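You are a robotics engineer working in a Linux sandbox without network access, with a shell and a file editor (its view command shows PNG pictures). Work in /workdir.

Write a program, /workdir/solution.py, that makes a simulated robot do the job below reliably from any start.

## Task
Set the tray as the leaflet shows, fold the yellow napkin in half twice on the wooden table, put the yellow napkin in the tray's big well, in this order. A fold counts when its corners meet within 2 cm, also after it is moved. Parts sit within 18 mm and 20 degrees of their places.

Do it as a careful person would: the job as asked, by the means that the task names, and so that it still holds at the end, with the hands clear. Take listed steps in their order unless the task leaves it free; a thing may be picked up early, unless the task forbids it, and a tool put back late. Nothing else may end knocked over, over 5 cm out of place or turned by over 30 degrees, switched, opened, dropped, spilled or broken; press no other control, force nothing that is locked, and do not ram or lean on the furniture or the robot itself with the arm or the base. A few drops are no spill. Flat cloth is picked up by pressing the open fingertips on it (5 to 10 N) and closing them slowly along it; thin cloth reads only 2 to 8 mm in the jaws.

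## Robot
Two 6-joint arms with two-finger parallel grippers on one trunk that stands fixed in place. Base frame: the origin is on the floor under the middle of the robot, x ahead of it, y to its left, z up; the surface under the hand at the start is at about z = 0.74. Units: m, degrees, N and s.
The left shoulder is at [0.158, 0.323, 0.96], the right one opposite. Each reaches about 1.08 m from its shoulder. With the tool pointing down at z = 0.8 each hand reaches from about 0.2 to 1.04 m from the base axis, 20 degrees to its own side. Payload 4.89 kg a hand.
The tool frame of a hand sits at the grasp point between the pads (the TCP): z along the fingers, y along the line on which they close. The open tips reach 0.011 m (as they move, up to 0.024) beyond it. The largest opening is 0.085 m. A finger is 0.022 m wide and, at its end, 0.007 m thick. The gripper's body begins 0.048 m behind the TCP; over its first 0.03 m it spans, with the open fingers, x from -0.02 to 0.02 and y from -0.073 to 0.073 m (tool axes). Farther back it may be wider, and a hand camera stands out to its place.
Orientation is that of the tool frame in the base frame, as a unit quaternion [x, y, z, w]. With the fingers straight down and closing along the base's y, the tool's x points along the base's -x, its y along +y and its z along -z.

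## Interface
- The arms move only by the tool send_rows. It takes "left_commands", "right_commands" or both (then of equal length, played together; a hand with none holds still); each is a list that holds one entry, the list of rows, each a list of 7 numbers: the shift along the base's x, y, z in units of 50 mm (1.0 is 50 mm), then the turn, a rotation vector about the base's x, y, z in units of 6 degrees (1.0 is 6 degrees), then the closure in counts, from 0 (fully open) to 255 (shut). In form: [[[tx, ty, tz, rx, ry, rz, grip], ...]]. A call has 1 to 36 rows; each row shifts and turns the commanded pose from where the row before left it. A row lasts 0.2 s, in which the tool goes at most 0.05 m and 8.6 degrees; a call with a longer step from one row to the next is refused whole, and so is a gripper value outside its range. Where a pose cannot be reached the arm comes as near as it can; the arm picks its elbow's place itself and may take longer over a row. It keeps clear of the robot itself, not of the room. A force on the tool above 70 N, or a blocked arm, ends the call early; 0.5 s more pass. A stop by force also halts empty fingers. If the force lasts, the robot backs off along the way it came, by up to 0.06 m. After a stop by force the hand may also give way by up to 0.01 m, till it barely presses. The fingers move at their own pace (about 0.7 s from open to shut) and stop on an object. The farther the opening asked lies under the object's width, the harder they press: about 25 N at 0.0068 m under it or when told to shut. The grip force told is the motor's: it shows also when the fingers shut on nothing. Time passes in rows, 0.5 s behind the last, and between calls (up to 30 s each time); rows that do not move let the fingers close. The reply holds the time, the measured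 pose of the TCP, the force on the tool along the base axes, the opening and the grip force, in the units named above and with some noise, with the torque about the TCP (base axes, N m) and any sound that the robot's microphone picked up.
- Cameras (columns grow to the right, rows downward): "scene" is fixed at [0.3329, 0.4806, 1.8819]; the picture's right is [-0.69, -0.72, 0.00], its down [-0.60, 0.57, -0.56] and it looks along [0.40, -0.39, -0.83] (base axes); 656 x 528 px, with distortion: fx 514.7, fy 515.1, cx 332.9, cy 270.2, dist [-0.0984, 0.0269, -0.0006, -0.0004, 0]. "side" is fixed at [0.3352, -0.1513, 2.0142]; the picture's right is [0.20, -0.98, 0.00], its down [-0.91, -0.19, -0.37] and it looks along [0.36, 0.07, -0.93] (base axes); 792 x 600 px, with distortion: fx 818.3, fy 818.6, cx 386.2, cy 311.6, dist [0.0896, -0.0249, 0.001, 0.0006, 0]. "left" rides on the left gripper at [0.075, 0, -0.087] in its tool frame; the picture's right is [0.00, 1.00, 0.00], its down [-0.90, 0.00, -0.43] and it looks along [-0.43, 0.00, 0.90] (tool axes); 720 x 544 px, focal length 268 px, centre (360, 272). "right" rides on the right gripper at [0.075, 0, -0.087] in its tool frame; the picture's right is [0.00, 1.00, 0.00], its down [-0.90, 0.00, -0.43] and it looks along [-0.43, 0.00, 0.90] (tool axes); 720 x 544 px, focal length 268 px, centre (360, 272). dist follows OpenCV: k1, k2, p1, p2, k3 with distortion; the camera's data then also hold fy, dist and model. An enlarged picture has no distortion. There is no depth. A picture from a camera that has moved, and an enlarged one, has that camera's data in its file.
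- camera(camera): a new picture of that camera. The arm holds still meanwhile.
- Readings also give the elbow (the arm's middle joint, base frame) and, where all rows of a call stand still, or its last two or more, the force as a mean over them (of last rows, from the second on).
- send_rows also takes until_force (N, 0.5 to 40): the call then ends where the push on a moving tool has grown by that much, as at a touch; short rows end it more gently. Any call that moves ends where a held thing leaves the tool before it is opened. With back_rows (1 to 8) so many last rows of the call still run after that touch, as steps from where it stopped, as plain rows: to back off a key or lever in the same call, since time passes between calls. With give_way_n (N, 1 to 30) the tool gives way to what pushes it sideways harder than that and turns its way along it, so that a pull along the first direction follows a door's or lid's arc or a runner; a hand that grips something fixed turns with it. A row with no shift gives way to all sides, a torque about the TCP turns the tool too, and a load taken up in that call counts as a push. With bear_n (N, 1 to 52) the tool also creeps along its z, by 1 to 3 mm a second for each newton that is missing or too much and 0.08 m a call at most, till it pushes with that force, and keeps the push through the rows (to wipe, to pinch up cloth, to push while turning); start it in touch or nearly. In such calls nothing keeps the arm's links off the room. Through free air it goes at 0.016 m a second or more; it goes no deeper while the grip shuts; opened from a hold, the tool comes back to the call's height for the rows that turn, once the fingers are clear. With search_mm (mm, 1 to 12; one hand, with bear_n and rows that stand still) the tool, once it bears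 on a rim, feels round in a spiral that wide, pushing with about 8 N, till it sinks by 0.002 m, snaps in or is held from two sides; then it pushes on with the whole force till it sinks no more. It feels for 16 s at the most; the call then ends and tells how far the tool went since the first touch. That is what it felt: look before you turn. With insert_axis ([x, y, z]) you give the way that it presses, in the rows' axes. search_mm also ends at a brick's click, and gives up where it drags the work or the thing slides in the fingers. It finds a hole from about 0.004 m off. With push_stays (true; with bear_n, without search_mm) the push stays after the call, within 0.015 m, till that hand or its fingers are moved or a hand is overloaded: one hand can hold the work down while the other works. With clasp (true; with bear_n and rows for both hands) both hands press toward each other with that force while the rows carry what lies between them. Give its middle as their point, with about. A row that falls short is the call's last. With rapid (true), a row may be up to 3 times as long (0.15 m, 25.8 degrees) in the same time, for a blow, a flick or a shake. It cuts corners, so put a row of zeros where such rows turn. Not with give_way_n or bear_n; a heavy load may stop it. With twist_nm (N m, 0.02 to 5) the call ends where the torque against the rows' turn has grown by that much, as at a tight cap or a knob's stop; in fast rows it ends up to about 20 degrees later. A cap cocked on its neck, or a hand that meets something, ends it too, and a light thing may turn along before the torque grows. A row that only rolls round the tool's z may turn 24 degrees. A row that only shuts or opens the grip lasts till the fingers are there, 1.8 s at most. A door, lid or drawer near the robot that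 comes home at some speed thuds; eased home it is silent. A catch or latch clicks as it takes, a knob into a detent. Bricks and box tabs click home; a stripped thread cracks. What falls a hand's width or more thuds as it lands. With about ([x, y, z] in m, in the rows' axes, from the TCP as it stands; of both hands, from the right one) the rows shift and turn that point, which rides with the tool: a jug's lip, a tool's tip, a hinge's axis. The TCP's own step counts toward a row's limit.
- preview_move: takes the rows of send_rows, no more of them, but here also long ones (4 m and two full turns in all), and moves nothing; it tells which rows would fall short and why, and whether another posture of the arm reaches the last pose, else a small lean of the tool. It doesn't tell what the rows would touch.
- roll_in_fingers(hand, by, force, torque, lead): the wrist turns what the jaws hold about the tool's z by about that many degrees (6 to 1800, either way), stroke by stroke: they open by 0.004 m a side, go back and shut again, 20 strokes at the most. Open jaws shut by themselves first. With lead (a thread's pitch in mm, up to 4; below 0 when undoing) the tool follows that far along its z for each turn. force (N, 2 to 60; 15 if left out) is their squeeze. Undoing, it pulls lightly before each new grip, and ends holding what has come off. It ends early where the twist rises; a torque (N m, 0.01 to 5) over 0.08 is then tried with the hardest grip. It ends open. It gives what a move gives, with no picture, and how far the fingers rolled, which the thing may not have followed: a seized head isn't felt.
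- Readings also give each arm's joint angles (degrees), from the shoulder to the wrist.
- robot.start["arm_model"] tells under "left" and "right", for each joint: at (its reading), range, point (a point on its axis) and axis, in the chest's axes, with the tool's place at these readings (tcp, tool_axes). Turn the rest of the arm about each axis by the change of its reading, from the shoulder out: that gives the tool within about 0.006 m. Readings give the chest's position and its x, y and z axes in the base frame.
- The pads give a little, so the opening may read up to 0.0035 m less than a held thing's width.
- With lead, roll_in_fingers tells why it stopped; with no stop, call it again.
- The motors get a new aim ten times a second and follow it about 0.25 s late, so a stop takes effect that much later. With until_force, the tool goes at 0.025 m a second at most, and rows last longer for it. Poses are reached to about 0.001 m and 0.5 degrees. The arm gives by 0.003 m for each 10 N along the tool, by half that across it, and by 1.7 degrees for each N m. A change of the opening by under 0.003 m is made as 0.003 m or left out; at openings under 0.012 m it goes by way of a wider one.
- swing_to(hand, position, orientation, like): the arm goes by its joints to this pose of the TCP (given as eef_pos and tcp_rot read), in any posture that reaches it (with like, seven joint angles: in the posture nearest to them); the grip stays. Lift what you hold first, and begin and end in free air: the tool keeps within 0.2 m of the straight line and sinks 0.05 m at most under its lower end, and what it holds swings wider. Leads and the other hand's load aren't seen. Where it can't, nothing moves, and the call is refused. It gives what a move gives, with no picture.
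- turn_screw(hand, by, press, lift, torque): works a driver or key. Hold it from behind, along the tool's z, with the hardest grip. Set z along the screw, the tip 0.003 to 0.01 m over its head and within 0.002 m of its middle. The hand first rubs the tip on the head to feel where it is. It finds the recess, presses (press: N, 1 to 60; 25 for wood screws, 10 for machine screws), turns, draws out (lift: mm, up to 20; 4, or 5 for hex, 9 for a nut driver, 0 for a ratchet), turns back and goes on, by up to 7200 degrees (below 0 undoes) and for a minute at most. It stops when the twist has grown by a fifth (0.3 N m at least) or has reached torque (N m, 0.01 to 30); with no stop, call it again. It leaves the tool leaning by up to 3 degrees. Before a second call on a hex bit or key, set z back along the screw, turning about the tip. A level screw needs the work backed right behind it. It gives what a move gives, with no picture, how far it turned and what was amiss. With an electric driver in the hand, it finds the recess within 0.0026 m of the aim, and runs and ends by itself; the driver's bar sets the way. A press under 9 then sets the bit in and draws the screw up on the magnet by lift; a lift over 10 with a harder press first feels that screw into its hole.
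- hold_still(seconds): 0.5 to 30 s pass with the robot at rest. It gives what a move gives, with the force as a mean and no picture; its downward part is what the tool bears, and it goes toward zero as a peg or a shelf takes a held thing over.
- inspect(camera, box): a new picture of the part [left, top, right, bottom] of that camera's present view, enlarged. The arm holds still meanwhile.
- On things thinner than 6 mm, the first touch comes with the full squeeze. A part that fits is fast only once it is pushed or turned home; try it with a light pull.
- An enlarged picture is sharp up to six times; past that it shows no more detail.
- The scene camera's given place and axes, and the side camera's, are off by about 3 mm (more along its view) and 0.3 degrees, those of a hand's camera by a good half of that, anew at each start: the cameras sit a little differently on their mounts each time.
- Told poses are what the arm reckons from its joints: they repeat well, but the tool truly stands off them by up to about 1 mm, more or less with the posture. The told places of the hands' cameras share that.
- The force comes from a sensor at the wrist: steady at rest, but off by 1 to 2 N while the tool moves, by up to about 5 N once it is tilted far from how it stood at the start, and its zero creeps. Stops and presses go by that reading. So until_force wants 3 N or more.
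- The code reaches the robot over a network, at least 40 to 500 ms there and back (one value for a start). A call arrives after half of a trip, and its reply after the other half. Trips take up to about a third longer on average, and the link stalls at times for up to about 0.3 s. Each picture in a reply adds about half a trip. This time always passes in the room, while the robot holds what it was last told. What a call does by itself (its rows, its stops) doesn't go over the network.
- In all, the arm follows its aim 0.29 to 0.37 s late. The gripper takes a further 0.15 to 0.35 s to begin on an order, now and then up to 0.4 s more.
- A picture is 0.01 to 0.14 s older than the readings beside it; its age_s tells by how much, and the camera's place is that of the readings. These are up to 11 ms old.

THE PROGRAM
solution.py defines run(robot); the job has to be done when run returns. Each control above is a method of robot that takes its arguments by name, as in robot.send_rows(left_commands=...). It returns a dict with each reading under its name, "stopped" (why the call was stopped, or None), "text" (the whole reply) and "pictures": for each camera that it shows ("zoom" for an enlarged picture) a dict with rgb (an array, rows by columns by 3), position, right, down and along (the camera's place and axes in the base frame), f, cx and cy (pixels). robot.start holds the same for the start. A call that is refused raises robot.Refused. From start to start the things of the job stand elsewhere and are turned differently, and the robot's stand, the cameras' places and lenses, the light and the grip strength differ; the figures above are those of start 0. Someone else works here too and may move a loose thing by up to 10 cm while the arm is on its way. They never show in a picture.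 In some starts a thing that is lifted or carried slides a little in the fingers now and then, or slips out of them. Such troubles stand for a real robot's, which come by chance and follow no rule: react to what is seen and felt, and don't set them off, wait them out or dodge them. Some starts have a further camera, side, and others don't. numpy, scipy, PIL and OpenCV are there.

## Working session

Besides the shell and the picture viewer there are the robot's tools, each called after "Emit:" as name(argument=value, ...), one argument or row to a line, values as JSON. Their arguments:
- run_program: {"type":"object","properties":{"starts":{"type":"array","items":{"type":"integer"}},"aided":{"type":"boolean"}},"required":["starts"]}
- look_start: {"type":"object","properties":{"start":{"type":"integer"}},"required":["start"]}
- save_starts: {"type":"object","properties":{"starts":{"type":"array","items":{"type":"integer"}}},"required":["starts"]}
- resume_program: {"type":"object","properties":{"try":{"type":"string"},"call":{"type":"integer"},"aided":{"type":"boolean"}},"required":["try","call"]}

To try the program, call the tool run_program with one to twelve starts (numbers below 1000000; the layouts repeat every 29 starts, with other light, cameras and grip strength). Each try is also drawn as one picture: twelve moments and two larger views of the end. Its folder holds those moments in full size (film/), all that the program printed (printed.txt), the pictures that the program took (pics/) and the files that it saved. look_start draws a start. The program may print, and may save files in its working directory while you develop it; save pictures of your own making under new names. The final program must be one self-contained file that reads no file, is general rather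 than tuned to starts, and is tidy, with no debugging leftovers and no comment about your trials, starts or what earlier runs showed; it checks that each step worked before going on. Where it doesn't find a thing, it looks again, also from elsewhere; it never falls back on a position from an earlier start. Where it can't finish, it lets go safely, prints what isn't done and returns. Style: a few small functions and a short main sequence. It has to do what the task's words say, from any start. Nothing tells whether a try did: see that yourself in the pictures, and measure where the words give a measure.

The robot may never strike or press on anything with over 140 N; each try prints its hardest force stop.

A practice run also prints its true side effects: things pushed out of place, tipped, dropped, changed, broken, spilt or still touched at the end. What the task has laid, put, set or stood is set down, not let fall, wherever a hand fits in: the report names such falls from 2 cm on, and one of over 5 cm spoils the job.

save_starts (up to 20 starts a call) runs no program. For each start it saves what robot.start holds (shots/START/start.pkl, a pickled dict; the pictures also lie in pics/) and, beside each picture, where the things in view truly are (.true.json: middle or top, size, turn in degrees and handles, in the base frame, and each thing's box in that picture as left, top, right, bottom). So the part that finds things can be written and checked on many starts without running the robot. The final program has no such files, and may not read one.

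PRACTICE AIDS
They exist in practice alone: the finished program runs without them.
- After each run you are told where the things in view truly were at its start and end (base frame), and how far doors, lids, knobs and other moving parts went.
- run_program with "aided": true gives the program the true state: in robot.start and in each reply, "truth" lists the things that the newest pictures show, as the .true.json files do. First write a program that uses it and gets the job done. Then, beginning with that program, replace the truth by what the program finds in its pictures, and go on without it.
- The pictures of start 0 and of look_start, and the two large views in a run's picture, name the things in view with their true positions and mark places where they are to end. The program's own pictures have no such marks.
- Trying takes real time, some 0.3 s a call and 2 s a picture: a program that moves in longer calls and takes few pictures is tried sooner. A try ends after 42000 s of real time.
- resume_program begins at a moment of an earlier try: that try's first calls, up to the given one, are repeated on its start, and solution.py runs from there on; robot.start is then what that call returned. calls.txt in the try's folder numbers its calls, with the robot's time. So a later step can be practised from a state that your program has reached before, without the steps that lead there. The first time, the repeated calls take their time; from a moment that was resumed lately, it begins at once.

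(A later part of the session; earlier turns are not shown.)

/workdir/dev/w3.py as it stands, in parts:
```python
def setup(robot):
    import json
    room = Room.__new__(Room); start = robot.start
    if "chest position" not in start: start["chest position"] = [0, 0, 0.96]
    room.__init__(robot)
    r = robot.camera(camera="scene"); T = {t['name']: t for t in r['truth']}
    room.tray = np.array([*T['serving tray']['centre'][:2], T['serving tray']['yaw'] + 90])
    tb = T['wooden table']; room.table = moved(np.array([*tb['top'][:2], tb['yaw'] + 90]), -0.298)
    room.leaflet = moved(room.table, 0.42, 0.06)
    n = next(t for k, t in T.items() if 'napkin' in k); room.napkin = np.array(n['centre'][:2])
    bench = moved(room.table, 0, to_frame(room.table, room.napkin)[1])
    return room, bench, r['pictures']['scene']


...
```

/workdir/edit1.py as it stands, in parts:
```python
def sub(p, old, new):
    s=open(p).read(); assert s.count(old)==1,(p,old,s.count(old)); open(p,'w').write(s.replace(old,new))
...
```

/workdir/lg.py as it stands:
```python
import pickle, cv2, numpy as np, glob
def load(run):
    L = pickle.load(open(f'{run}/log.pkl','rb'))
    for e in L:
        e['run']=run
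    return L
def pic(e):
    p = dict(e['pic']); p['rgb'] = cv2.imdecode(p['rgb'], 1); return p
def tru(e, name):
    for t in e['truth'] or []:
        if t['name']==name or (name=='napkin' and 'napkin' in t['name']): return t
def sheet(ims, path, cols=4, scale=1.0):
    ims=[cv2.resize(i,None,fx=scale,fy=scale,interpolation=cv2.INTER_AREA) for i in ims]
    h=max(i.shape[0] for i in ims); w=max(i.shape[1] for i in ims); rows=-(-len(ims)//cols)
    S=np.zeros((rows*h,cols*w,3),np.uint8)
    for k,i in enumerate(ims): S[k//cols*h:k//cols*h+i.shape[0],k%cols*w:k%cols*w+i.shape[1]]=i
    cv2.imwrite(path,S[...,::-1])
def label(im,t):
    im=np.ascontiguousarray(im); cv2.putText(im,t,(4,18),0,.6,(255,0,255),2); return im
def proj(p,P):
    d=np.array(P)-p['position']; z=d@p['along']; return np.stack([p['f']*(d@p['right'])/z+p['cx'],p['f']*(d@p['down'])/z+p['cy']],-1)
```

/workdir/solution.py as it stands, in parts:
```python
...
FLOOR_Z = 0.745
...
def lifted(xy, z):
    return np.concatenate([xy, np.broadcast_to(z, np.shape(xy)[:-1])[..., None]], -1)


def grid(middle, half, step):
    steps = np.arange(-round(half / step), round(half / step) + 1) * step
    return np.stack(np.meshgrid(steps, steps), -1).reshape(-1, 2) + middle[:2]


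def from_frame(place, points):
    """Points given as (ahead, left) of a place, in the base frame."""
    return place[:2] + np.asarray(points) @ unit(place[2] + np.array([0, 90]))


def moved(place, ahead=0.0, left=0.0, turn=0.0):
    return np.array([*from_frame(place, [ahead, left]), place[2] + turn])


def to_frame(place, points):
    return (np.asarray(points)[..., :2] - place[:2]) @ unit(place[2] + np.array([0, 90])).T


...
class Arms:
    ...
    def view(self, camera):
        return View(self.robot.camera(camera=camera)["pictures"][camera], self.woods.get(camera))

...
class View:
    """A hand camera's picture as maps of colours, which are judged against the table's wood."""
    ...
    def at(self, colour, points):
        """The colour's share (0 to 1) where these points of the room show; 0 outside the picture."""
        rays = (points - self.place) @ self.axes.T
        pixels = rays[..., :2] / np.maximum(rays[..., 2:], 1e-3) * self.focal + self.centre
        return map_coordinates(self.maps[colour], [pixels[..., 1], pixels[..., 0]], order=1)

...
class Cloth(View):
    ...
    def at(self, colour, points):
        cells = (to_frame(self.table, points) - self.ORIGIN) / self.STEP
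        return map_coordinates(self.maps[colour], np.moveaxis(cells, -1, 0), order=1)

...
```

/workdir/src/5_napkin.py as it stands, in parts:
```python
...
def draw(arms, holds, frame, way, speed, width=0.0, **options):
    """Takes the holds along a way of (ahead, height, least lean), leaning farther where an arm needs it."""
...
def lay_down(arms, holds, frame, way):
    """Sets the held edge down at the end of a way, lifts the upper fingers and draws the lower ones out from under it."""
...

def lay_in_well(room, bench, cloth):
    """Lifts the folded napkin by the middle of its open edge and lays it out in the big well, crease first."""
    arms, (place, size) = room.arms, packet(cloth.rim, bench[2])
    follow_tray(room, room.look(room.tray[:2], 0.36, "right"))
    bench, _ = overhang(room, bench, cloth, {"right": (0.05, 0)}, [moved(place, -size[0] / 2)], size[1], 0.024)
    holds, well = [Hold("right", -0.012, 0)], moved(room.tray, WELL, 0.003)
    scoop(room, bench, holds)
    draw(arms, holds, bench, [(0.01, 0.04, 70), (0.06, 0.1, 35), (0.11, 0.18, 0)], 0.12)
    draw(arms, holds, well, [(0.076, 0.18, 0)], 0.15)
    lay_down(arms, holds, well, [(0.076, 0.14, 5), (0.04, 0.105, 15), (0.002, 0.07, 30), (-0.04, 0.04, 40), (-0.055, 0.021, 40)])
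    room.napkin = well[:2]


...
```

```bash
cd /workdir && cat src/2_sight.py; cat dev/wrap.py
```

```text
# ---------------------------------------------------------------- sight

def wood_in(colours, known):
    """The commonest colour near the one known of the wood, or else near the gripper's grey made as warm as wood."""
    wood = np.median(colours[-44:, 300:420], (0, 1)) + [0.15, 0.28, 1.1] if known is None else known
    lit = colours[colours[..., 2] > 4.2]
    for spread in (0.12, 0.08, 0.06, 0.05, 0.05) if known is None else (0.07, 0.05, 0.05):
        like = np.hypot(1.5 * (lit[:, 0] - wood[0]), lit[:, 1] - wood[1]) < spread
        if like.sum() > 500:
            wood = np.median(lit[like], 0)
    return wood


class View:
    """A hand camera's picture as maps of colours, which are judged against the table's wood."""

    def __init__(self, picture, wood=None):
        self.place = np.array(picture["position"])
        self.axes = np.array([picture["right"], picture["down"], picture["along"]])
        self.focal, self.centre = picture["f"], np.array([picture["cx"], picture["cy"]])
        log = np.log(cv2.GaussianBlur(picture["rgb"].astype(np.float32), (0, 0), 0.7) + 4)
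        colours = np.stack([log[..., 0] - log[..., 1], log[..., 1] - log[..., 2], log[..., 1]], -1)
        self.wood = wood_in(colours, wood)
        red, yellow, light = np.moveaxis(colours - self.wood, -1, 0)
        fingers = (light < -0.75) & (np.hypot(red + 0.15, yellow + 0.27) < 0.2)
        fingers[:295] = False
        cloth = ramp(yellow - 2.5 * red, 0.02, 0.11) * ramp(red, -0.25, -0.2) * ramp(yellow, -0.33, -0.27)
        cloth = np.where(log[..., 0] > np.log(254), ramp(abs(yellow), 0.1, 0.18), cloth)
        self.maps = maps = {
            "seen": 1.0 - cv2.dilate(fingers.astype(np.uint8), np.ones((7, 7))),
            "wood": ramp(np.hypot(1.5 * red, yellow), 0.16, 0.1),
            "white": ramp(yellow, -0.08, -0.18) * ramp(red, -0.3, -0.22) * ramp(red, 0.03, -0.04),
            "yellow": ramp(yellow - 2 * red, 0.06, 0.16) * ramp(red, -0.22, -0.15) * ramp(yellow, -0.1, 0.0),
            "green": ramp(red, -0.15, -0.28) * ramp(yellow - red, 0.0, 0.1),
            "orange": ramp(red, 0.08, 0.16) * ramp(yellow, 0.03, 0.13),
            "red": ramp(red - yellow, 0.25, 0.5),
            "blue": ramp(red, -0.16, -0.26) * ramp(yellow, -0.22, -0.34),
            "cloth": ramp(cv2.GaussianBlur(cloth, (0, 0), 1.2), 0.25, 0.6),
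            "pale": ramp(abs(cv2.GaussianBlur(yellow, (0, 0), 1) + 0.045), 0.055, 0.035),
            "checks": ramp(yellow, 0.3, 0.45) * ramp(red, 0.2, 0.15)}
        maps["plain"] = 1 - maps["yellow"]
        maps["crumbs"] = np.maximum(maps["green"], maps["orange"])
        creases = cv2.GaussianBlur(cv2.morphologyEx(light, cv2.MORPH_BLACKHAT, np.ones((7, 7))), (0, 0), 1.5)
        maps["smooth"] = ramp(cv2.dilate(creases, np.ones((3, 3))), 0.06, 0.04)

    def at(self, colour, points):
        """The colour's share (0 to 1) where these points of the room show; 0 outside the picture."""
        rays = (points - self.place) @ self.axes.T
        pixels = rays[..., :2] / np.maximum(rays[..., 2:], 1e-3) * self.focal + self.centre
        return map_coordinates(self.maps[colour], [pixels[..., 1], pixels[..., 0]], order=1)

    def cast(self, xy, height, foot=TABLE_Z):
        """Where a point this high over the level foot seems to lie on that level."""
        return self.place[:2] + (xy - self.place[:2]) * (self.place[2] - foot) / (self.place[2] - foot - height)


def circle(radius, z, middle=(0.0, 0.0)):
    """An outline: rows of x, y, z and the outward normal."""
    normals = unit(np.arange(28) * 360 / 28)
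    return np.c_[lifted(radius * normals + middle, z), normals]


def tilted_circle(radius, z, tilt):
    outline = circle(radius, z)
    outline[:, [0, 2]] = [0, z] + outline[:, :1] * unit(tilt)
    return outline


def oblong(length, width, z, middle=(0.0, 0.0), slope=0.0):
    rows = []
    for side, (out, span) in enumerate([(length, width), (width, length)] * 2):
        for along in np.linspace(-0.42, 0.42, max(4, round(20 * span / (length + width)))):
            x, y = unit(90 * side) * out / 2 + unit(90 * side + 90) * span * along
            rows.append([x + middle[0], y + middle[1], z + slope * (x + length / 2), *unit(90 * side)])
    return np.array(rows)


@dataclass
class Shape:
    """How a thing looks: outlines at some heights, their colour, and spots with the least share of a colour."""
    outlines: list
    colour: str
    marks: list
    good: float
    period: int = 0
    blur: float = 0.005

    def _score(self, view, places, foot, margin):
        """How well the thing would match the view at each place, from 0 to 1."""
        turn = np.exp(1j * np.radians(places[:, 2:]))

        def turned(xy):
            points = (xy[:, 0] + 1j * xy[:, 1]) * turn
            return np.stack([points.real, points.imag], -1)

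        normals = turned(self.outlines[0][:, 3:])
        casts = np.array([view.cast(turned(o) + places[:, None, :2], o[:, 2:3], foot) for o in self.outlines])
        edge = np.take_along_axis(casts, (casts * normals).sum(-1).argmax(0)[None, ..., None], 0)[0]
        inner, outer = lifted(edge - margin * normals, foot), lifted(edge + margin * normals, foot)
        seen = view.at("seen", inner) * view.at("seen", outer)
        contrast = (view.at(self.colour, inner) - view.at(self.colour, outer)) * seen
        score = contrast.sum(1) / np.maximum(seen.sum(1), 0.5 * seen.shape[1])
        for spots, colour, share in self.marks:
            spots = lifted(turned(spots) + places[:, None, :2], foot + spots[:, 2])
            seen = view.at("seen", spots)
            found = ((view.at(colour, spots) * seen).sum(1) + 0.5 * share) / (seen.sum(1) + 0.5)
            score *= 0.2 + 0.8 * ramp(found, max(0.0, share - 0.3), share)
        return score

    def score(self, views, places, foot, margin):
        chunks = np.array_split(places, 1 + len(places) // 3000)
        return np.concatenate([np.mean([self._score(view, chunk, foot, margin) for view in views], 0) for chunk in chunks])

    def refine(self, views, place, foot=TABLE_Z):
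        """The best match near this place, and its score."""
        pixel = norm(views[0].place - [*place[:2], foot]) / views[0].focal
        swing = np.degrees(1 / norm(self.outlines[0][:, :2]).max()) * (np.arange(-2, 3) if self.period else np.zeros(1))
        for step in self.blur * np.array([0.6, 0.3, 0.15]):
            places = np.concatenate([lifted(grid(place, 3 * step, step), place[2] + step * turn) for turn in swing])
            scores = self.score(views, places, foot, max(step, 0.3 * self.blur, 1.5 * pixel))
            place = places[scores > scores.max() - 0.004].mean(0)
        return place, scores.max()

    def find(self, views, points, foot=TABLE_Z, yaws=None):
        """The best match among these points, and its score."""
        spots, colour, _ = self.marks[0]
        points = points[np.max([view.at(colour, lifted(points, foot + spots[0, 2])) for view in views], 0) > 0.5]
        if not len(points):
            return None, 0.0
        yaws = np.arange(0.0, max(self.period, 1), 10) if yaws is None else yaws
        places = np.concatenate([lifted(points, yaw) for yaw in yaws])
        order = np.argsort(-self.score(views, places, foot, self.blur))
        return max((self.refine(views, places[k], foot) for k in order[:3]), key=lambda match: match[1])


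@dataclass
class Part:
    """A part of the set as it lies: its look (and another for close, slanting views), its size, and how the fingers take it."""
    shape: Shape
    radius: float
    height: float
    width: float
    opening: float
    tips: float
    turns: tuple = tuple(range(0, 360, 15))
    ahead: float = 0.0
    close: Shape = None


TRAY = Shape([oblong(0.36, 0.22, 0.012)], "blue", [(circle(0.03, 0), "blue", 0.3)], 0.5, 180, 0.012)
MATS = Shape([np.r_[oblong(0.043, 0.063, 0, (0.067, 0)), circle(0.032, 0, (0.13, 0.05)), circle(0.032, 0, (0.13, -0.05))]],
             "orange", [], 0.2, 360)
TABLE = Shape([oblong(0.575, 1.17, 0, (0.2875, 0))], "wood", [(circle(0.005, 0, (0.02, 0)), "seen", 0.01)], 0.3, 360, 0.015)
EDGE = Shape([np.array([[0, left, 0, -1, 0] for left in np.linspace(-0.25, 0.25, 51)])], "wood", [], 0.4, 360, 0.006)
LEAFLET = Shape([oblong(0.11, 0.42, 0, (0.055, 0), 1.37)], "white", [(circle(0.005, 0.02), "white", 0.01)], 0.25, 360, 0.012)
CORNER = Shape([np.array([row for step in np.linspace(0.004, 0.05, 10) for row in ([step, 0, 0.001, 0, -1], [0, step, 0.001, -1, 0])])],
               "cloth", [(circle(0.006, 0.001, (0.014, 0.014)), "cloth", 0.7)], 0.6, 360, 0.008)
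PARTS = {
    "glass": Part(Shape([circle(0.021, 0.058)], "white",
                        [(circle(0.012, 0.058), "white", 0.8), (circle(0.025, 0.04), "yellow", 0.2)], 0.5, 0, 0.008),
                  0.028, 0.068, 0.056, 0.08, 0.016),
    "saucer": Part(Shape([circle(0.03, 0.008), circle(0.028, 0.002)], "white",
                         [(circle(0.015, 0.005), "white", 0.8), (circle(0.024, 0.007), "white", 0.85),
                          (circle(0.033, 0.005), "plain", 0.6)], 0.65),
                   0.03, 0.009, 0.06, 0.08, 0.0015),
    "pot": Part(Shape([circle(0.022, 0.032)], "orange",
                      [(circle(0.008, 0.032), "orange", 0.6), (circle(0.0255, 0.034), "green", 0.3)], 0.55),
                0.027, 0.035, 0.054, 0.078, 0.008,
                close=Shape([circle(0.027, 0.035), circle(0.025, 0.002)], "crumbs",
                            [(circle(0.008, 0.032), "orange", 0.6), (circle(0.025, 0.035), "green", 0.4)], 0.33)),
    "rest": Part(Shape([oblong(0.056, 0.036, 0.012), oblong(0.056, 0.036, 0.002)], "white",
                       [(circle(0.01, 0.007), "white", 0.8), (oblong(0.046, 0.026, 0.009), "white", 0.85),
                        (oblong(0.064, 0.044, 0.007), "plain", 0.6)], 0.65, 180),
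                 0.032, 0.013, 0.056, 0.076, 0.003, (90, -90)),
    "lid": Part(Shape([circle(0.027, 0.004)], "green", [(circle(0.012, 0.005), "green", 0.8)], 0.55),
                0.027, 0.026, 0.015, 0.04, 0.014),
    "spoon": Part(Shape([oblong(0.085, 0.013, 0.011), oblong(0.085, 0.013, 0.002)], "red",
                        [(oblong(0.05, 0.002, 0.008), "red", 0.8), (oblong(0.024, 0.008, 0.005, (0.08, 0)), "white", 0.5)], 0.55, 360),
                  0.012, 0.012, 0.014, 0.034, 0.005, (0, 180), 0.016),
}
# How a part may lie after a fall: the saucer upturned, the rest upturned or on its edge, the lid on its knob.
TOPPLED = {
    "saucer": [Part(Shape(PARTS["saucer"].shape.outlines, "white",
                          [*PARTS["saucer"].shape.marks, (circle(0.0215, 0.008), "smooth", 0.9)], 0.65),
                    0.03, 0.009, 0.06, 0.08, 0.0015)],
    "rest": [Part(Shape(PARTS["rest"].shape.outlines, "white",
                        [*PARTS["rest"].shape.marks, (oblong(0.03, 0.021, 0.012), "smooth", 0.95)], 0.65, 180),
                  0.032, 0.013, 0.056, 0.076, 0.003, (90, -90)),
             Part(Shape([oblong(0.056, 0.013, 0.035), oblong(0.056, 0.013, 0.002)], "white",
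                        [(oblong(0.044, 0.004, 0.036), "white", 0.9), (oblong(0.068, 0.026, 0.018), "plain", 0.8)], 0.65, 180),
                  0.029, 0.036, 0.056, 0.076, 0.008, (90, -90))],
    "lid": [Part(Shape([tilted_circle(0.027, 0.019, 39)], "green", [(tilted_circle(0.012, 0.022, 39), "green", 0.8)], 0.5, 360),
                 0.027, 0.038, 0.054, 0.076, 0.006, (0, 180))],
}
LOOKALIKES = {"saucer": {"glass"}, "rest": {"glass", "saucer"}}
# The leaflet's steps in order: the part, what it stands on, its place on that, and the height of its foot over the tray's floor.
SETTING = {
    "saucer": ("tray", (0.13, 0.05, 0), 0.0),
    "glass": ("saucer", (0, 0, 0), 0.004),
    "pot": ("tray", (0.13, -0.05, 0), 0.0),
    "rest": ("tray", (0.067, 0, 90), 0.0),
    "lid": ("pot", (0, 0, 0), 0.029),
    "spoon": ("rest", (0, 0.01, -90), 0.009),
}
WELL = -0.072


import pickle, time, traceback, sys
NAMES = dict(saucer='small saucer', glass='small pudding glass', pot='crumb pot', rest='spoon rest', lid='crumb pot lid', spoon='red sundae spoon')
class Spy:
    def __init__(s, robot):
        s.r, s.start, s.Refused, s.log, s.T, s.n, s.t = robot, robot.start, robot.Refused, [], {}, 0, 0
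        s.f = open('trace.txt', 'w'); s.take(robot.start)
    def take(s, r):
        for t in r.get('truth', []): s.T[t['name']] = t
    def say(s, *a): print(f'[{s.n} {s.t}]', *a, file=s.f, flush=True)
    def send_rows(s, **k):
        s.n += 1; r = s.r.send_rows(**k); s.t = r['time_s']
        if r['stopped'] and 'as much as was asked' not in r['stopped']: s.say('STOP', r['stopped'])
        for l in r['text'].split('\n'):
            if 'out of reach' in l or 'sound' in l or 'heard' in l: s.say(l)
        s.text = r['text']
        if r['stopped']: s.last = r['text'].split('\n')
        return r
    def camera(s, camera):
        s.n += 1; r = s.r.camera(camera=camera); s.take(r); p = dict(r['pictures'][camera])
        p['rgb'] = cv2.imencode('.jpg', p['rgb'], [cv2.IMWRITE_JPEG_QUALITY, 97, cv2.IMWRITE_JPEG_SAMPLING_FACTOR, cv2.IMWRITE_JPEG_SAMPLING_FACTOR_444])[1]
        f = sys._getframe(1); tags = []
        while f and len(tags) < 5: tags.append(f.f_code.co_name); f = f.f_back
        s.log.append(dict(n=s.n, cam=camera, pic=p, truth=r.get('truth'), tag='<'.join(tags[1:])))
        return r
    def __getattr__(s, k): s.n += 1; return getattr(s.r, k)
def terr(name, place):
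    t = SPY.T.get(NAMES[name])
    if t is None or place is None: return 'none'
    c = np.array(t['centre'][:2]) - (.028 * unit(t['yaw']) if name == 'spoon' else 0); per = PARTS[name].shape.period
    return f"err {norm(c - place[:2]) * 1000:.1f}" + (f"/{wrap(t['yaw'] - place[2], per):.0f}" if per else '') + f" foot {t['foot_top_z'][0]} tilt {t['tilt']}"
gs = lambda g: g and f'{g.name} {g.hand} {g.turn} {g.pitch} {g.roll}'
def traced(f, fmt):
    def g(*a, **k):
        r = f(*a, **k); SPY.say(f.__name__, fmt(r, *a)); return r
    return g
sighted = traced(sighted, lambda r, room, view, name, place, foot: f"{name} {terr(name, r)} shift {0 if r is None else norm(r[:2] - place[:2]) * 1000:.1f} score {room.parts[name].shape.refine([view], place if r is None else r, foot)[1]:.2f} foot {foot:.3f}")
pick = traced(pick, lambda r, room, grip: f"{gs(grip)} {r} width {room.arms.width(grip.hand)}")
carry = traced(carry, lambda r, room, grip, aim, foot: f"{grip.name} to {aim.round(3).tolist()} {foot} true {SPY.T.get(NAMES[grip.name], {}).get('centre')} tilt {SPY.T.get(NAMES[grip.name], {}).get('tilt')}")
direct_plan0 = direct_plan
relay_plan = traced(relay_plan, lambda r, room, name: f"{gs(r[0])} {r[1]}")
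Room.survey = traced(Room.survey, lambda r, room: f"tray {room.tray.round(3)} table {to_frame(room.tray, room.table).round(3)} {room.table[2] - room.tray[2]:.1f} leaflet {to_frame(room.tray, room.leaflet).round(3)} " + ' '.join(n + ' ' + terr(n, p).split(' foot')[0] for n, p in room.places.items()))
slide_free = traced(slide_free, lambda r, room, name: f'{name} {room.places[name].round(3)}')
Room.seek = traced(Room.seek, lambda r, room, name, *a: f'{name} state {[p is room.parts[name] for p in [PARTS[name], *TOPPLED.get(name, [])]].index(True)} foot {room.feet[name]} {terr(name, room.places[name])}')
job = run; AIDED = [False]
def run(robot):
    global SPY
    AIDED[0] = 'truth' in robot.start
    SPY = Spy(robot); t0 = time.time()
    try: job(SPY)
    except Exception: SPY.say(traceback.format_exc()); print('CRASH', traceback.format_exc()[-300:])
    finally: SPY.say('real', round(time.time() - t0)); pickle.dump(SPY.log, open('log.pkl', 'wb'))
seat = traced(seat, lambda r, arms, hand, pose, rec: f"{((arms.pose(hand) - pose)[:3] * 1000).round(1)}")
def ntruth(room=None):
    t = next((t for k, t in SPY.T.items() if 'napkin' in k and 'own_corners' in t), None)
    if t is None: return ''
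    C = np.array(t['own_corners']); d = lambda i, j: round(norm(C[i] - C[j]) * 1000)
    return f"C {(np.c_[to_frame(ROOM[0].table, C), C[:, 2] - .74] * 1000).round().astype(int).tolist()} 03:{d(0,3)} 12:{d(1,2)} 01:{d(0,1)} 32:{d(3,2)} 02:{d(0,2)} 13:{d(1,3)} top {t['top_z']}"
ROOM = []
_ri = Room.__init__
def _init(self, robot): _ri(self, robot); ROOM.append(self)
Room.__init__ = _init
tf = lambda p: [*(to_frame(ROOM[0].table, p) * 1000).round().astype(int).tolist(), round(wrap(p[2] - ROOM[0].table[2]))]
def short():
    t = next((t for k, t in SPY.T.items() if 'napkin' in k and 'own_corners' in t), None)
    if t is None: return ''
    C = np.array(t['own_corners']); return str((np.c_[to_frame(ROOM[0].table, C), C[:, 2] - .74] * 1000).round().astype(int).tolist())
if 'look_at_napkin' in globals():
    look_at_napkin = traced(look_at_napkin, lambda r, room, *a: f'{folds_in(room, r.rim)} {tf(packet(r.rim, room.tray[2])[0])} {(packet(r.rim, room.tray[2])[1] * 1000).round().astype(int).tolist()} {cv2.contourArea(r.rim.astype(np.float32)) / packet(r.rim, room.tray[2])[1].prod():.2f} ' + ntruth())
    Cloth.corners = traced(Cloth.corners, lambda r, *a: ' '.join(f'{tf(p)}:{s:.2f}' for p, s in r))
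    def dbg(room, hand, tag=''):
        v = room.arms.view(hand); SPY.say(tag, short(), [round(room.arms.width(h) * 1000, 1) for h in HANDS]); return v
    slide = traced(slide, lambda r, room, rim, presses, places: f'{"".join(h[0] for h in presses)} {tf(places[0])} {tf(places[-1])}')
    lies_flat = traced(lies_flat, lambda r, *a: f'{r}')
    felt_edge = traced(felt_edge, lambda r, room, e: f"{to_frame(e, r)[0] * 1000:.1f} true {[round(to_frame(np.array([*t['top'][:2], t['yaw'] + 90]), r)[0] * 1000, 1) for k, t in SPY.T.items() if 'table' in k]} {[l for l in SPY.last if 'ft_force' in l]}")
    workplace = traced(workplace, lambda r, room: f'{tf(r)}')
    near_edge = traced(near_edge, lambda r, *a: (f'{tf(r[0])} {r[1] * 1000:.0f} ' if r else 'NONE ') + short())
    scoop = traced(scoop, lambda r, room, bench, holds: dbg(room, holds[-1].hand, 'held') if AIDED[0] else 0)
    _lg = Room.let_go
    def _let_go(room): SPY.say('RETRY', sys.exc_info()[1], [round(room.arms.width(h) * 1000, 1) for h in HANDS], short(), '\n   ', ' | '.join(l for l in SPY.text.split('\n') if 'joint' in l or 'eef' in l or 'tcp' in l or ':' not in l or len(l) > 70)); _lg(room)
    Room.let_go = _let_go
```

```bash
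cd /workdir && cat > cmpw.py <<'E'
from lg import *
ims=[]
for run,ns in (('runs/064_start1049',None),('runs/063_start1049',None)):
    try: L=load(run)
    except Exception as e: print(e); continue
    print(run,[(e['n'],e.get('cam')) for e in L])
L=load('runs/064_start1049')
sheet([label(pic(e)['rgb'].copy(),str(e['n'])) for e in L if e['n'] in (2,4,6,13)],'pics/a.png',2,1.0)
E
ls runs | tail -8; python cmpw.py
```

```text
061_start1031
061_start1036
061_start1049
061_start1064
061_start1067
062_start1049
063_start1049
064_start1049
runs/064_start1049 [(1, 'scene'), (2, 'right'), (4, 'right'), (6, 'right'), (9, 'right'), (11, 'right'), (13, 'right'), (18, 'right')]
runs/063_start1049 [(1, 'scene'), (3, 'left'), (6, 'right'), (10, 'right'), (13, 'right'), (18, 'right'), (19, 'right'), (21, 'right'), (24, 'right'), (26, 'right'), (28, 'right'), (30, 'right')]
```

View /workdir/pics/a.png

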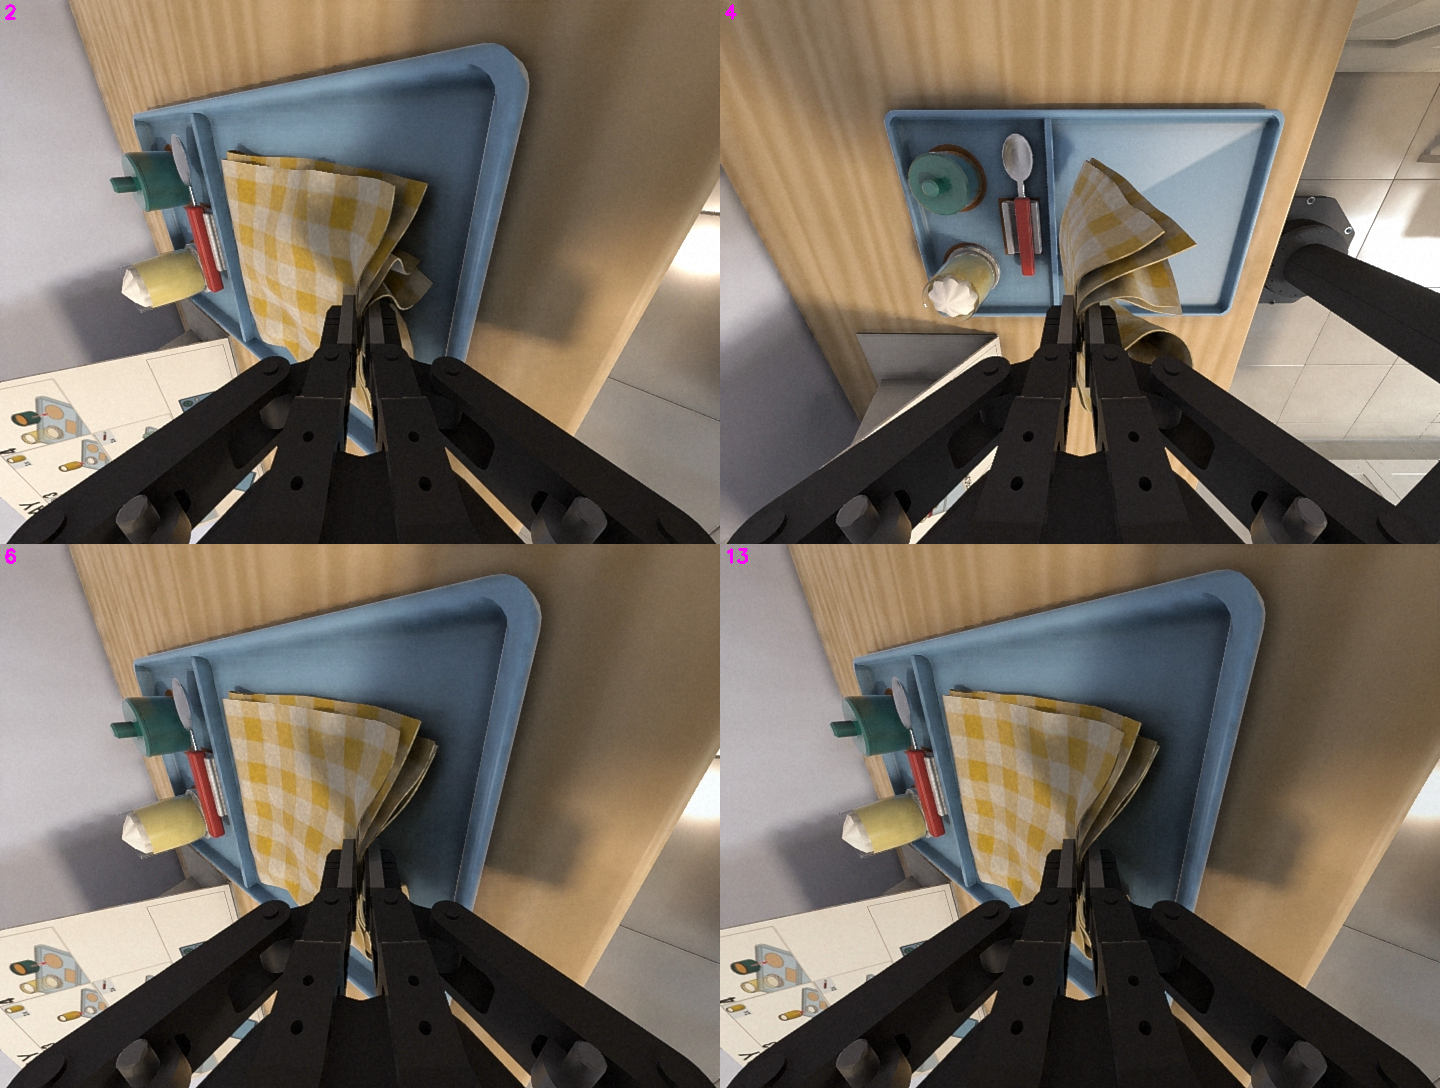

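```bash
cd /workdir && cat runs/063_start1049/trace.txt | cut -c1-220; cat runs/064_start1049/trace.txt | cut -c1-220; cat > cmpw.py <<'E'
from lg import *
import solution as S
ims=[]
for run,ns in (('runs/064_start1049',(2,6,13)),('runs/063_start1049',(24,26,28,30))):
    L=load(run)
    t=tru(L[0],'serving tray'); tray=np.array([*t['centre'][:2],t['yaw']+90]); well=S.moved(tray,S.WELL,0.003)
    for e in L:
        if e['n'] not in ns: continue
        p=pic(e); p={k:np.array(v) if isinstance(v,list) else v for k,v in p.items()}
        a=(np.arange(400)-200)*0.0006
        A,Lf=np.meshgrid(-a-0.03,-a,indexing='ij')
        P=S.lifted(S.from_frame(well,np.stack([A,Lf],-1)),0.747)
        uv=proj(p,P).astype(np.float32)
        im=cv2.remap(p['rgb'],uv[...,0],uv[...,1],cv2.INTER_CUBIC)
        v=S.View(p)
        print(e['n'],v.wood, S.to_frame(well,p['position']), p['position'][2])
        for k in range(-14,9,2):
            y=int(200-(k/100+0.03)/0.0006); cv2.line(im,(0,y),(400,y),(255,255,255),1) if k in(-10,-8,-6) else 0; cv2.putText(im,str(k),(0,y),0,.4,(255,0,0),1)
        for k in range(-10,11,2):
            x=int(200-k/100/0.0006); cv2.putText(im,str(k),(x,395),0,.4,(255,0,0),1); cv2.line(im,(x,380),(x,400),(255,0,0),1)
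        m=np.stack([v.at('blue',P),v.at('cloth',P),1-v.at('seen',P)],-1)
        ims+= [label(im,str(e['n'])),(m*255).astype(np.uint8)]
sheet(ims[:12],'pics/a.png',4,0.9)
E
python cmpw.py
```

```text
[3 565.2] look_at_napkin 2 [109, 39, 0] [158, 164] 0.97 C [[32, -42, 2], [30, -38, 2], [32, -36, 1], [36, -35, 5]] 03:9 12:3 01:4 32:6 02:6 13:7 top 0.755
[9 579.9] slide r [30, 39, 0] [25, 38, 0]
[10 579.9] near_edge [25, 36, 0] 158 [[29, -43, 2], [27, -39, 2], [28, -37, 1], [32, -37, 5]]
[13 583.9] RESULT over [[-20, -79, -10], [-21, -75, -14], [-17, -74, -17], [-17, -73, -6]] 11 0.0
[18 597.2] held [[-22, -43, 1], [-24, -39, 0], [-22, -36, -3], [-18, -37, 5]] [85.1, 3.7]
[18 597.2] scoop <<run_path>.View object at 0x7f795239a060>
[19 597.2] RESULT held [[-22, -79, -4], [-24, -75, -5], [-22, -72, -8], [-18, -73, 0]] 9 0.0037
[21 600.7] RESULT lifted [[94, -76, 191], [89, -70, 192], [80, -62, 191], [108, -73, 187]] 30 0.0037
[24 608.4] RESULT down [[-76, -76, 18], [-78, -72, 18], [-78, -70, 17], [-72, -71, 19]] 6 0.0037
[26 609.9] RESULT open [[-77, -75, 17], [-78, -71, 17], [-79, -69, 13], [-72, -70, 18]] 9 0.0196
[28 611.7] RESULT out [[-78, -77, 2], [-81, -74, 2], [-80, -71, 1], [-74, -72, 5]] 8 0.0196
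[30 614.0] RESULT up [[-78, -77, 2], [-81, -74, 2], [-80, -71, 1], [-74, -72, 5]] 8 0.0196
[30 614.0] real 560
[2 0] RESULT as laid [[-83, -76, 8], [-80, -41, 0], [-88, -33, 1], [-75, -75, 16]] 46 0.0037
[4 611.4] RESULT hanging [[31, -51, 189], [30, -18, 181], [29, -14, 184], [43, -55, 184]] 43 0.0037
[6 615.8] RESULT V0 [[-81, -76, 14], [-84, -69, 8], [-85, -67, 7], [-74, -73, 17]] 16 0.0037
[9 620.8] RESULT V1 hanging [[99, -79, 155], [45, -46, 154], [43, -44, 156], [97, -75, 150]] 66 0.0037
[11 623.4] RESULT V1 mid [[29, -77, 78], [-11, -70, 84], [-13, -69, 85], [37, -69, 70]] 52 0.0037
[13 626.2] RESULT V1 [[-81, -75, 15], [-85, -69, 10], [-86, -67, 9], [-75, -72, 16]] 14 0.0037
[18 632.5] RESULT released [[-82, -77, 2], [-85, -73, 1], [-86, -71, 1], [-76, -73, 6]] 11 0.0204
[18 632.5] real 447
2 [0.1956234  0.29819727 4.9193254 ] [-0.1307 -0.0905] 0.8455
6 [0.19661403 0.30087757 4.9366503 ] [-0.1279 -0.0876] 0.8459
13 [0.19669843 0.30002856 4.867197  ] [-0.1273 -0.0872] 0.8456
24 [0.20273685 0.3052473  4.887523  ] [-0.128  -0.0874] 0.845
26 [0.20095396 0.30436134 4.872588  ] [-0.1192 -0.0874] 0.8516
28 [0.19289017 0.28591204 4.732781  ] [-0.1556 -0.0873] 0.8529
30 [0.20344591 0.3167596  4.871965  ] [-0.0949 -0.0866] 0.981
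```

View /workdir/pics/a.png

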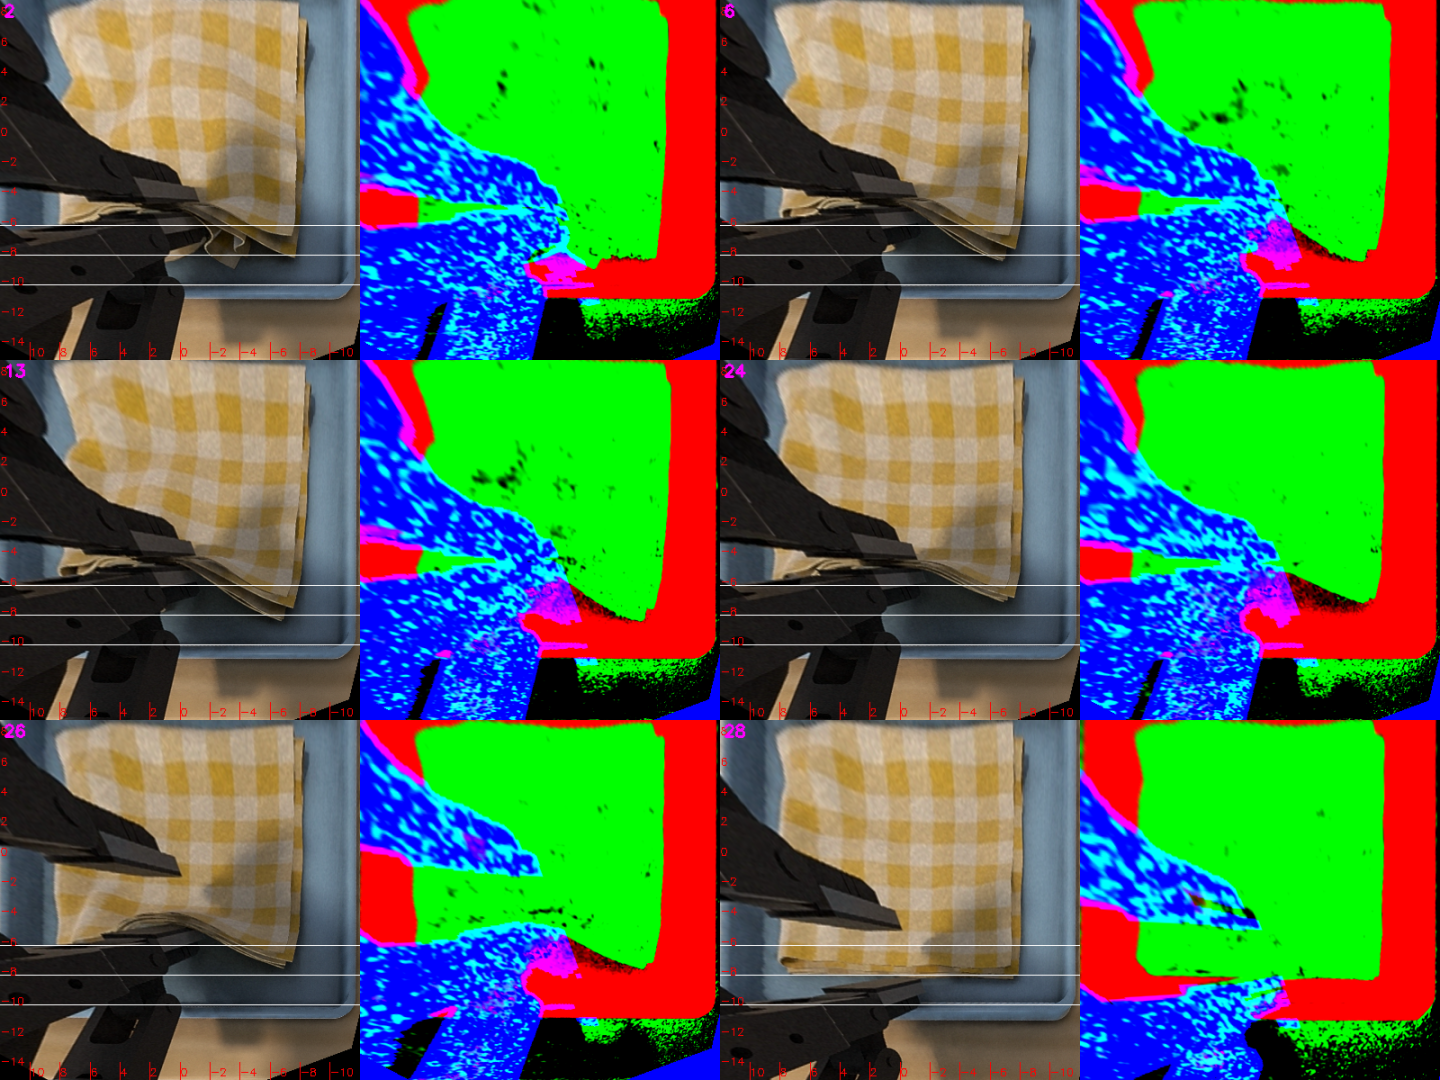

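```bash
cd /workdir && cp -r src src_064 && cat > e.py <<'E'
from edit1 import sub
sub('src/5_napkin.py', '''def lay_in_well(room, bench, cloth):
''', '''def bunched(view, well):
    """Whether the laid napkin's lower layers are tucked under, so that they hide the well's floor beside the lower finger."""
    spots = from_frame(well, grid(np.array([-0.077, -0.018]), 0.008, 0.002))
    return view.at("cloth", lifted(spots, FLOOR_Z)).mean() > 0.2


def lay_in_well(room, bench, cloth):
''')
sub('src/5_napkin.py', '''    draw(arms, holds, well, [(0.076, 0.18, 0)], 0.15)
    lay_down(arms, holds, well, [(0.076, 0.14, 5), (0.04, 0.105, 15), (0.002, 0.07, 30), (-0.04, 0.04, 40), (-0.055, 0.021, 40)])
''', '''    way = [(0.076, 0.18, 0), (0.076, 0.14, 5), (0.04, 0.105, 15), (0.002, 0.07, 30), (-0.04, 0.04, 40), (-0.055, 0.021, 40)]
    for attempt in range(4):
        draw(arms, holds, well, [way[-2], (0.02, 0.09, 30), way[0]] if attempt else way[:1], 0.12)
        draw(arms, holds, well, way[1:], 0.08)
        if not bunched(arms.view("right"), well):
            break
    lay_down(arms, holds, well, way[-1:])
''')
E
python e.py && ./mk.sh final && cat > cmpw.py <<'E'
from lg import *
import solution as S
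for run,ns in (('runs/064_start1049',(2,6,13)),('runs/063_start1049',(24,26))):
    L=load(run)
    t=tru(L[0],'serving tray'); tray=np.array([*t['centre'][:2],t['yaw']+90]); well=S.moved(tray,S.WELL,0.003)
    for e in L:
        if e['n'] not in ns: continue
        p=pic(e); p={k:np.array(v) if isinstance(v,list) else v for k,v in p.items()}
        v=S.View(p); spots = S.from_frame(well, S.grid(np.array([-0.077, -0.018]), 0.008, 0.002))
        print(e['n'], v.at('cloth',S.lifted(spots,S.FLOOR_Z)).mean().round(2), S.bunched(v,well))
E
python cmpw.py; cat src/3_room.py
```

```text
2 0.65 True
6 0.0 False
13 0.0 False
24 0.0 False
26 0.0 False


# ---------------------------------------------------------------- the table and what is on it

class Room:
    """What is known of the table and its things, and the ways of the hands between them."""

    def __init__(self, robot):
        self.arms = Arms(robot)
        self.tray = self.table = self.leaflet = self.napkin = None
        self.parts, self.places, self.feet, self.set_down = dict(PARTS), {}, {}, set()
        self.heap, self.misses = np.zeros((0, 2)), []

    def spots(self, step, margin=0.0):
        """A grid over the table top."""
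        local = grid(np.array([0.2875, 0.0]), 0.585, step)
        return from_frame(self.table, local[(abs(local - [0.2875, 0.0]) < np.array([0.2875, 0.585]) - margin).all(1)])

    def ground(self, points, name=None):
        """The height of the table or the tray at these points, or of what the named part is to stand on."""
        levels = np.where((abs(to_frame(self.tray, points)) < [0.18, 0.11]).all(-1), FLOOR_Z, TABLE_Z)
        if name and SETTING[name][0] in self.set_down:
            support, _, rise = SETTING[name]
            levels = np.where(norm(points - self.places[support][:2]) < 0.022, FLOOR_Z + rise, levels)
        return levels

    def discs_of(self, name):
        """A part as upright discs: x, y, radius and top."""
        steps = np.arange(-0.04, 0.1, 0.015) if name == "spoon" else [0.0]
        return np.array([[*from_frame(self.places[name], [step, 0]), self.parts[name].radius, self.feet[name] + self.parts[name].height]
                         for step in steps])

    def discs(self, but=None):
        return np.concatenate([[[9.0, 9.0, 0.0, 0.0]], *(self.discs_of(name) for name in self.places if name != but)])

    def from_rims(self, points):
        """How far these points lie from the tray's rim and from the wall of its big well."""
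        ahead, left = to_frame(self.tray, points).T
        outside = np.maximum(abs(ahead) - 0.178, abs(left) - 0.108)
        return np.minimum(abs(outside), np.where(outside < 0, abs(ahead - 0.036), 1.0)) - 0.002

    def from_leaflet(self, points):
        ahead, left = to_frame(self.leaflet, points).T
        return np.hypot(np.maximum(0.59 * (points[:, 2] - TABLE_Z) - 0.81 * ahead, 0), np.maximum(abs(left) - 0.21, 0))

    def from_heap(self, points):
        return norm(points[:, None, :2] - self.heap).min(1, initial=1.0) - 0.012

    def free_round(self, points, but=None):
        """How far the bare table, or the bare floor of the tray, reaches round each point."""
        discs = self.discs(but)
        return np.min([(norm(points[:, None] - discs[:, :2]) - discs[:, 2]).min(1), self.from_heap(points),
                       self.from_leaflet(lifted(points, TABLE_Z)), self.from_rims(points),
                       0.02 + (np.array([0.2875, 0.585]) - abs(to_frame(self.table, points) - [0.2875, 0])).min(1)], 0)

    def clearance(self, pose, width, discs):
        centres, radii = hand_balls(pose, width)
        gaps = np.hypot(np.maximum(norm(centres[:, None, :2] - discs[:, :2]) - discs[:, 2], 0),
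                        np.maximum(centres[:, None, 2] - discs[:, 3], 0))
        return (np.minimum(gaps.min(1), self.from_leaflet(centres)) - radii).min()

    def travel(self, hand, goal, opening=None, speed=0.2):
        """Takes a hand to a pose over the things on the table and in front of the leaflet."""
        arms, start = self.arms, self.arms.pose(hand)
        height = max(min(start[2], goal[2]), TABLE_Z + 0.125)
        way = [shifted(pose, max(0.0, height - pose[2])) for pose in (start, goal)]
        if self.leaflet is not None and norm(start[:2] - goal[:2]) > 0.15:
            front = to_frame(self.table, from_frame(self.leaflet, [[0, 0.21], [0, -0.21]]))[:, 0].min() - 0.05
            way[1:1] = [shifted(pose, 0, -max(0.0, to_frame(self.table, pose)[0] - front) * unit(self.table[2])) for pose in way]
        way = [pose for pose, after in zip(way, [*way[1:], goal]) if norm(pose - after) > 0.002] + [goal]
        arms.go({hand: way}, speed, opening)

    def make_way(self, hand):
        """Parks the other hand: the left one near its shoulder, the right one over the tray."""
        other = HANDS[hand == "left"]
        if other == "left":
            park = np.array([*(self.arms.base["left"] + [0.4, 0.05, 0.08]), 0, 0, 0])
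        else:
            park = np.array([*from_frame(self.tray, [-0.15, -0.02]), TABLE_Z + 0.3, self.tray[2], 0, 0])
        if norm(self.arms.pose(other)[:3] - park[:3]) > 0.02:
            self.travel(other, park, OPEN)

    def let_go(self):
        """Sets down on the table whatever the hands still hold, opens them and lifts them clear."""
        arms, ways = self.arms, {}
        shut = [hand for hand in HANDS if arms.opening[hand] == 0]
        if shut:
            arms.jaws(shut, 0.0)
        holding = [hand for hand in shut if arms.width(hand) > 0.0007]
        for hand in holding:
            pose = arms.pose(hand)
            if pose[2] > TABLE_Z + 0.05:
                pose = shifted(pose, 0, max(0.0, 0.1 - to_frame(self.table, pose)[0]) * unit(self.table[2]))
                ways[hand] = [pose, shifted(pose, TABLE_Z + 0.01 - pose[2])]
        if ways:
            arms.move(ways, 0.025, until_force=5)
        for hand in holding:
            arms.jaws([hand], min(OPEN, arms.width(hand) + 0.025))
        for hand in HANDS:
            pose = arms.pose(hand)
            if pose[2] < TABLE_Z + HOVER:
                back = pose + [*(-0.04 * rotation(pose).apply([0, 0, 1])), 0, 0, 0]
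                arms.move({hand: [back, np.array([*back[:2], TABLE_Z + 0.15, back[3], 0, 0])]}, 0.1)

    def nearer_hand(self, xy):
        return min(HANDS, key=lambda hand: norm(xy - self.arms.base[hand][:2]))

    def look(self, xy, height, hand=None, yaw=None):
        """A view of xy, from the nearer hand unless one is named."""
        hand = hand or self.nearer_hand(xy)
        self.make_way(hand)
        self.travel(hand, self.arms.view_pose(hand, xy, height, yaw), OPEN)
        return self.arms.view(hand)

    def find_tray(self):
        """Finds the tray, and which way round it stands."""
        for camera in ("right", "scene", "left", "right", "scene"):
            place, score = TRAY.find([self.arms.view(camera)], grid(self.arms.base["right"] + [0.5, 0, 0], 0.7, 0.015), FLOOR_Z)
            if score < TRAY.good:
                continue
            view = self.look(place[:2], 0.4, "right")
            place, score = TRAY.find([view], grid(place, 0.15, 0.01), FLOOR_Z)
            if score > 0.8:
                matches = [MATS.refine([view], place + [0, 0, half], FLOOR_Z)[1] for half in (0, 180)]
                if max(matches) > MATS.good:
                    self.tray = place + [0, 0, 180 * np.argmax(matches)]
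                    return view
        raise Trouble("the tray was not found")

    def survey(self):
        """Finds the tray, the table and its colour, the leaflet, the napkin and the parts."""
        views = [self.find_tray()]
        for aim, hand in (((-0.09, 0.33), None), ((-0.04, 0.66), "left"), ((-0.15, 0.15), None), ((0.05, 0.45), None)):
            views.append(self.look(from_frame(self.tray, aim), 0.42, hand, self.tray[2]))
            if len(views) < 3:
                continue
            yaws = self.tray[2] + np.arange(-20, 21, 4)
            table, sure = TABLE.find(views, from_frame(self.tray, grid(np.array([-0.25, 0.3]), 0.21, 0.015)), yaws=yaws[3:-3])
            leaflet, surer = LEAFLET.find(views, from_frame(self.tray, grid(np.array([0.2, 0.35]), 0.3, 0.015)), yaws=yaws)
            if sure > TABLE.good and surer > LEAFLET.good:
                self.table, self.leaflet = table, leaflet
                self.arms.woods.update(right=views[0].wood, left=views[2].wood)
                self.spot_heap(views[1])
                for name in PARTS:
                    self.spot(name, views, self.spots(0.005))
                return
        raise Trouble("the table or the leaflet was not found")

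    def spot_heap(self, view):
        """Notes where the crumpled napkin lies."""
        points = self.spots(0.004)
        points = points[view.at("checks", lifted(points, TABLE_Z + 0.005)) > 0.5]
        points = points[self.from_leaflet(lifted(points, TABLE_Z)) > 0]
        self.napkin = np.median(points, 0) if len(points) else from_frame(self.table, [0.15, 0])
        if len(points):
            points = points[norm(points - self.napkin) < 0.18]
            self.heap = np.unique(np.round(points / 0.015), axis=0) * 0.015

    def spot(self, name, views, points, toppled=False):
        """Notes at which of these points the views show a part, and how it lies; tells whether they do."""
        matches, points = [], points[self.from_leaflet(lifted(points, TABLE_Z)) > 0]
        levels = self.ground(points, name)
        for view, foot in product(views, np.unique(levels)):
            clear = levels == foot
            for other in LOOKALIKES.get(name, set()) & set(self.places):
                clear &= norm(points - view.cast(self.places[other][:2], 0.8 * PARTS[other].height)) > 0.03
            for part in [PARTS[name], *TOPPLED.get(name, [])] if toppled else [self.parts[name]]:
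                place, score = part.shape.find([view], points[clear], foot)
                if score > part.shape.good:
                    worth = score + 0.03 * len(part.shape.marks) - norm(place[:2] - view.place[:2])
                    matches.append((worth, part, place))
        if matches:
            _, self.parts[name], self.places[name] = max(matches, key=lambda match: match[0])
            self.feet[name] = float(self.ground(self.places[name][:2], name))
        return bool(matches)

    def seek(self, name, last=None):
        """Looks for a part round its last place and then all over the table; a second, closer look has to confirm it."""
        self.set_down.discard(name)
        aims = [] if last is None else [last[:2]]
        aims += [from_frame(self.table, aim) for aim in ((0.15, 0.3), (0.4, 0.4), (0.2, 0), (0.12, 0.5), (0.25, -0.3), (0.3, 0.2))]
        for aim in aims:
            self.places.pop(name, None)
            if self.spot(name, [self.look(aim, 0.36)], self.spots(0.005), True):
                place = self.places.pop(name)
                if self.spot(name, [self.look(place[:2], 0.24)], grid(place, 0.024, 0.003), True):
                    return
        raise Trouble(f"the {name} was not found")
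```

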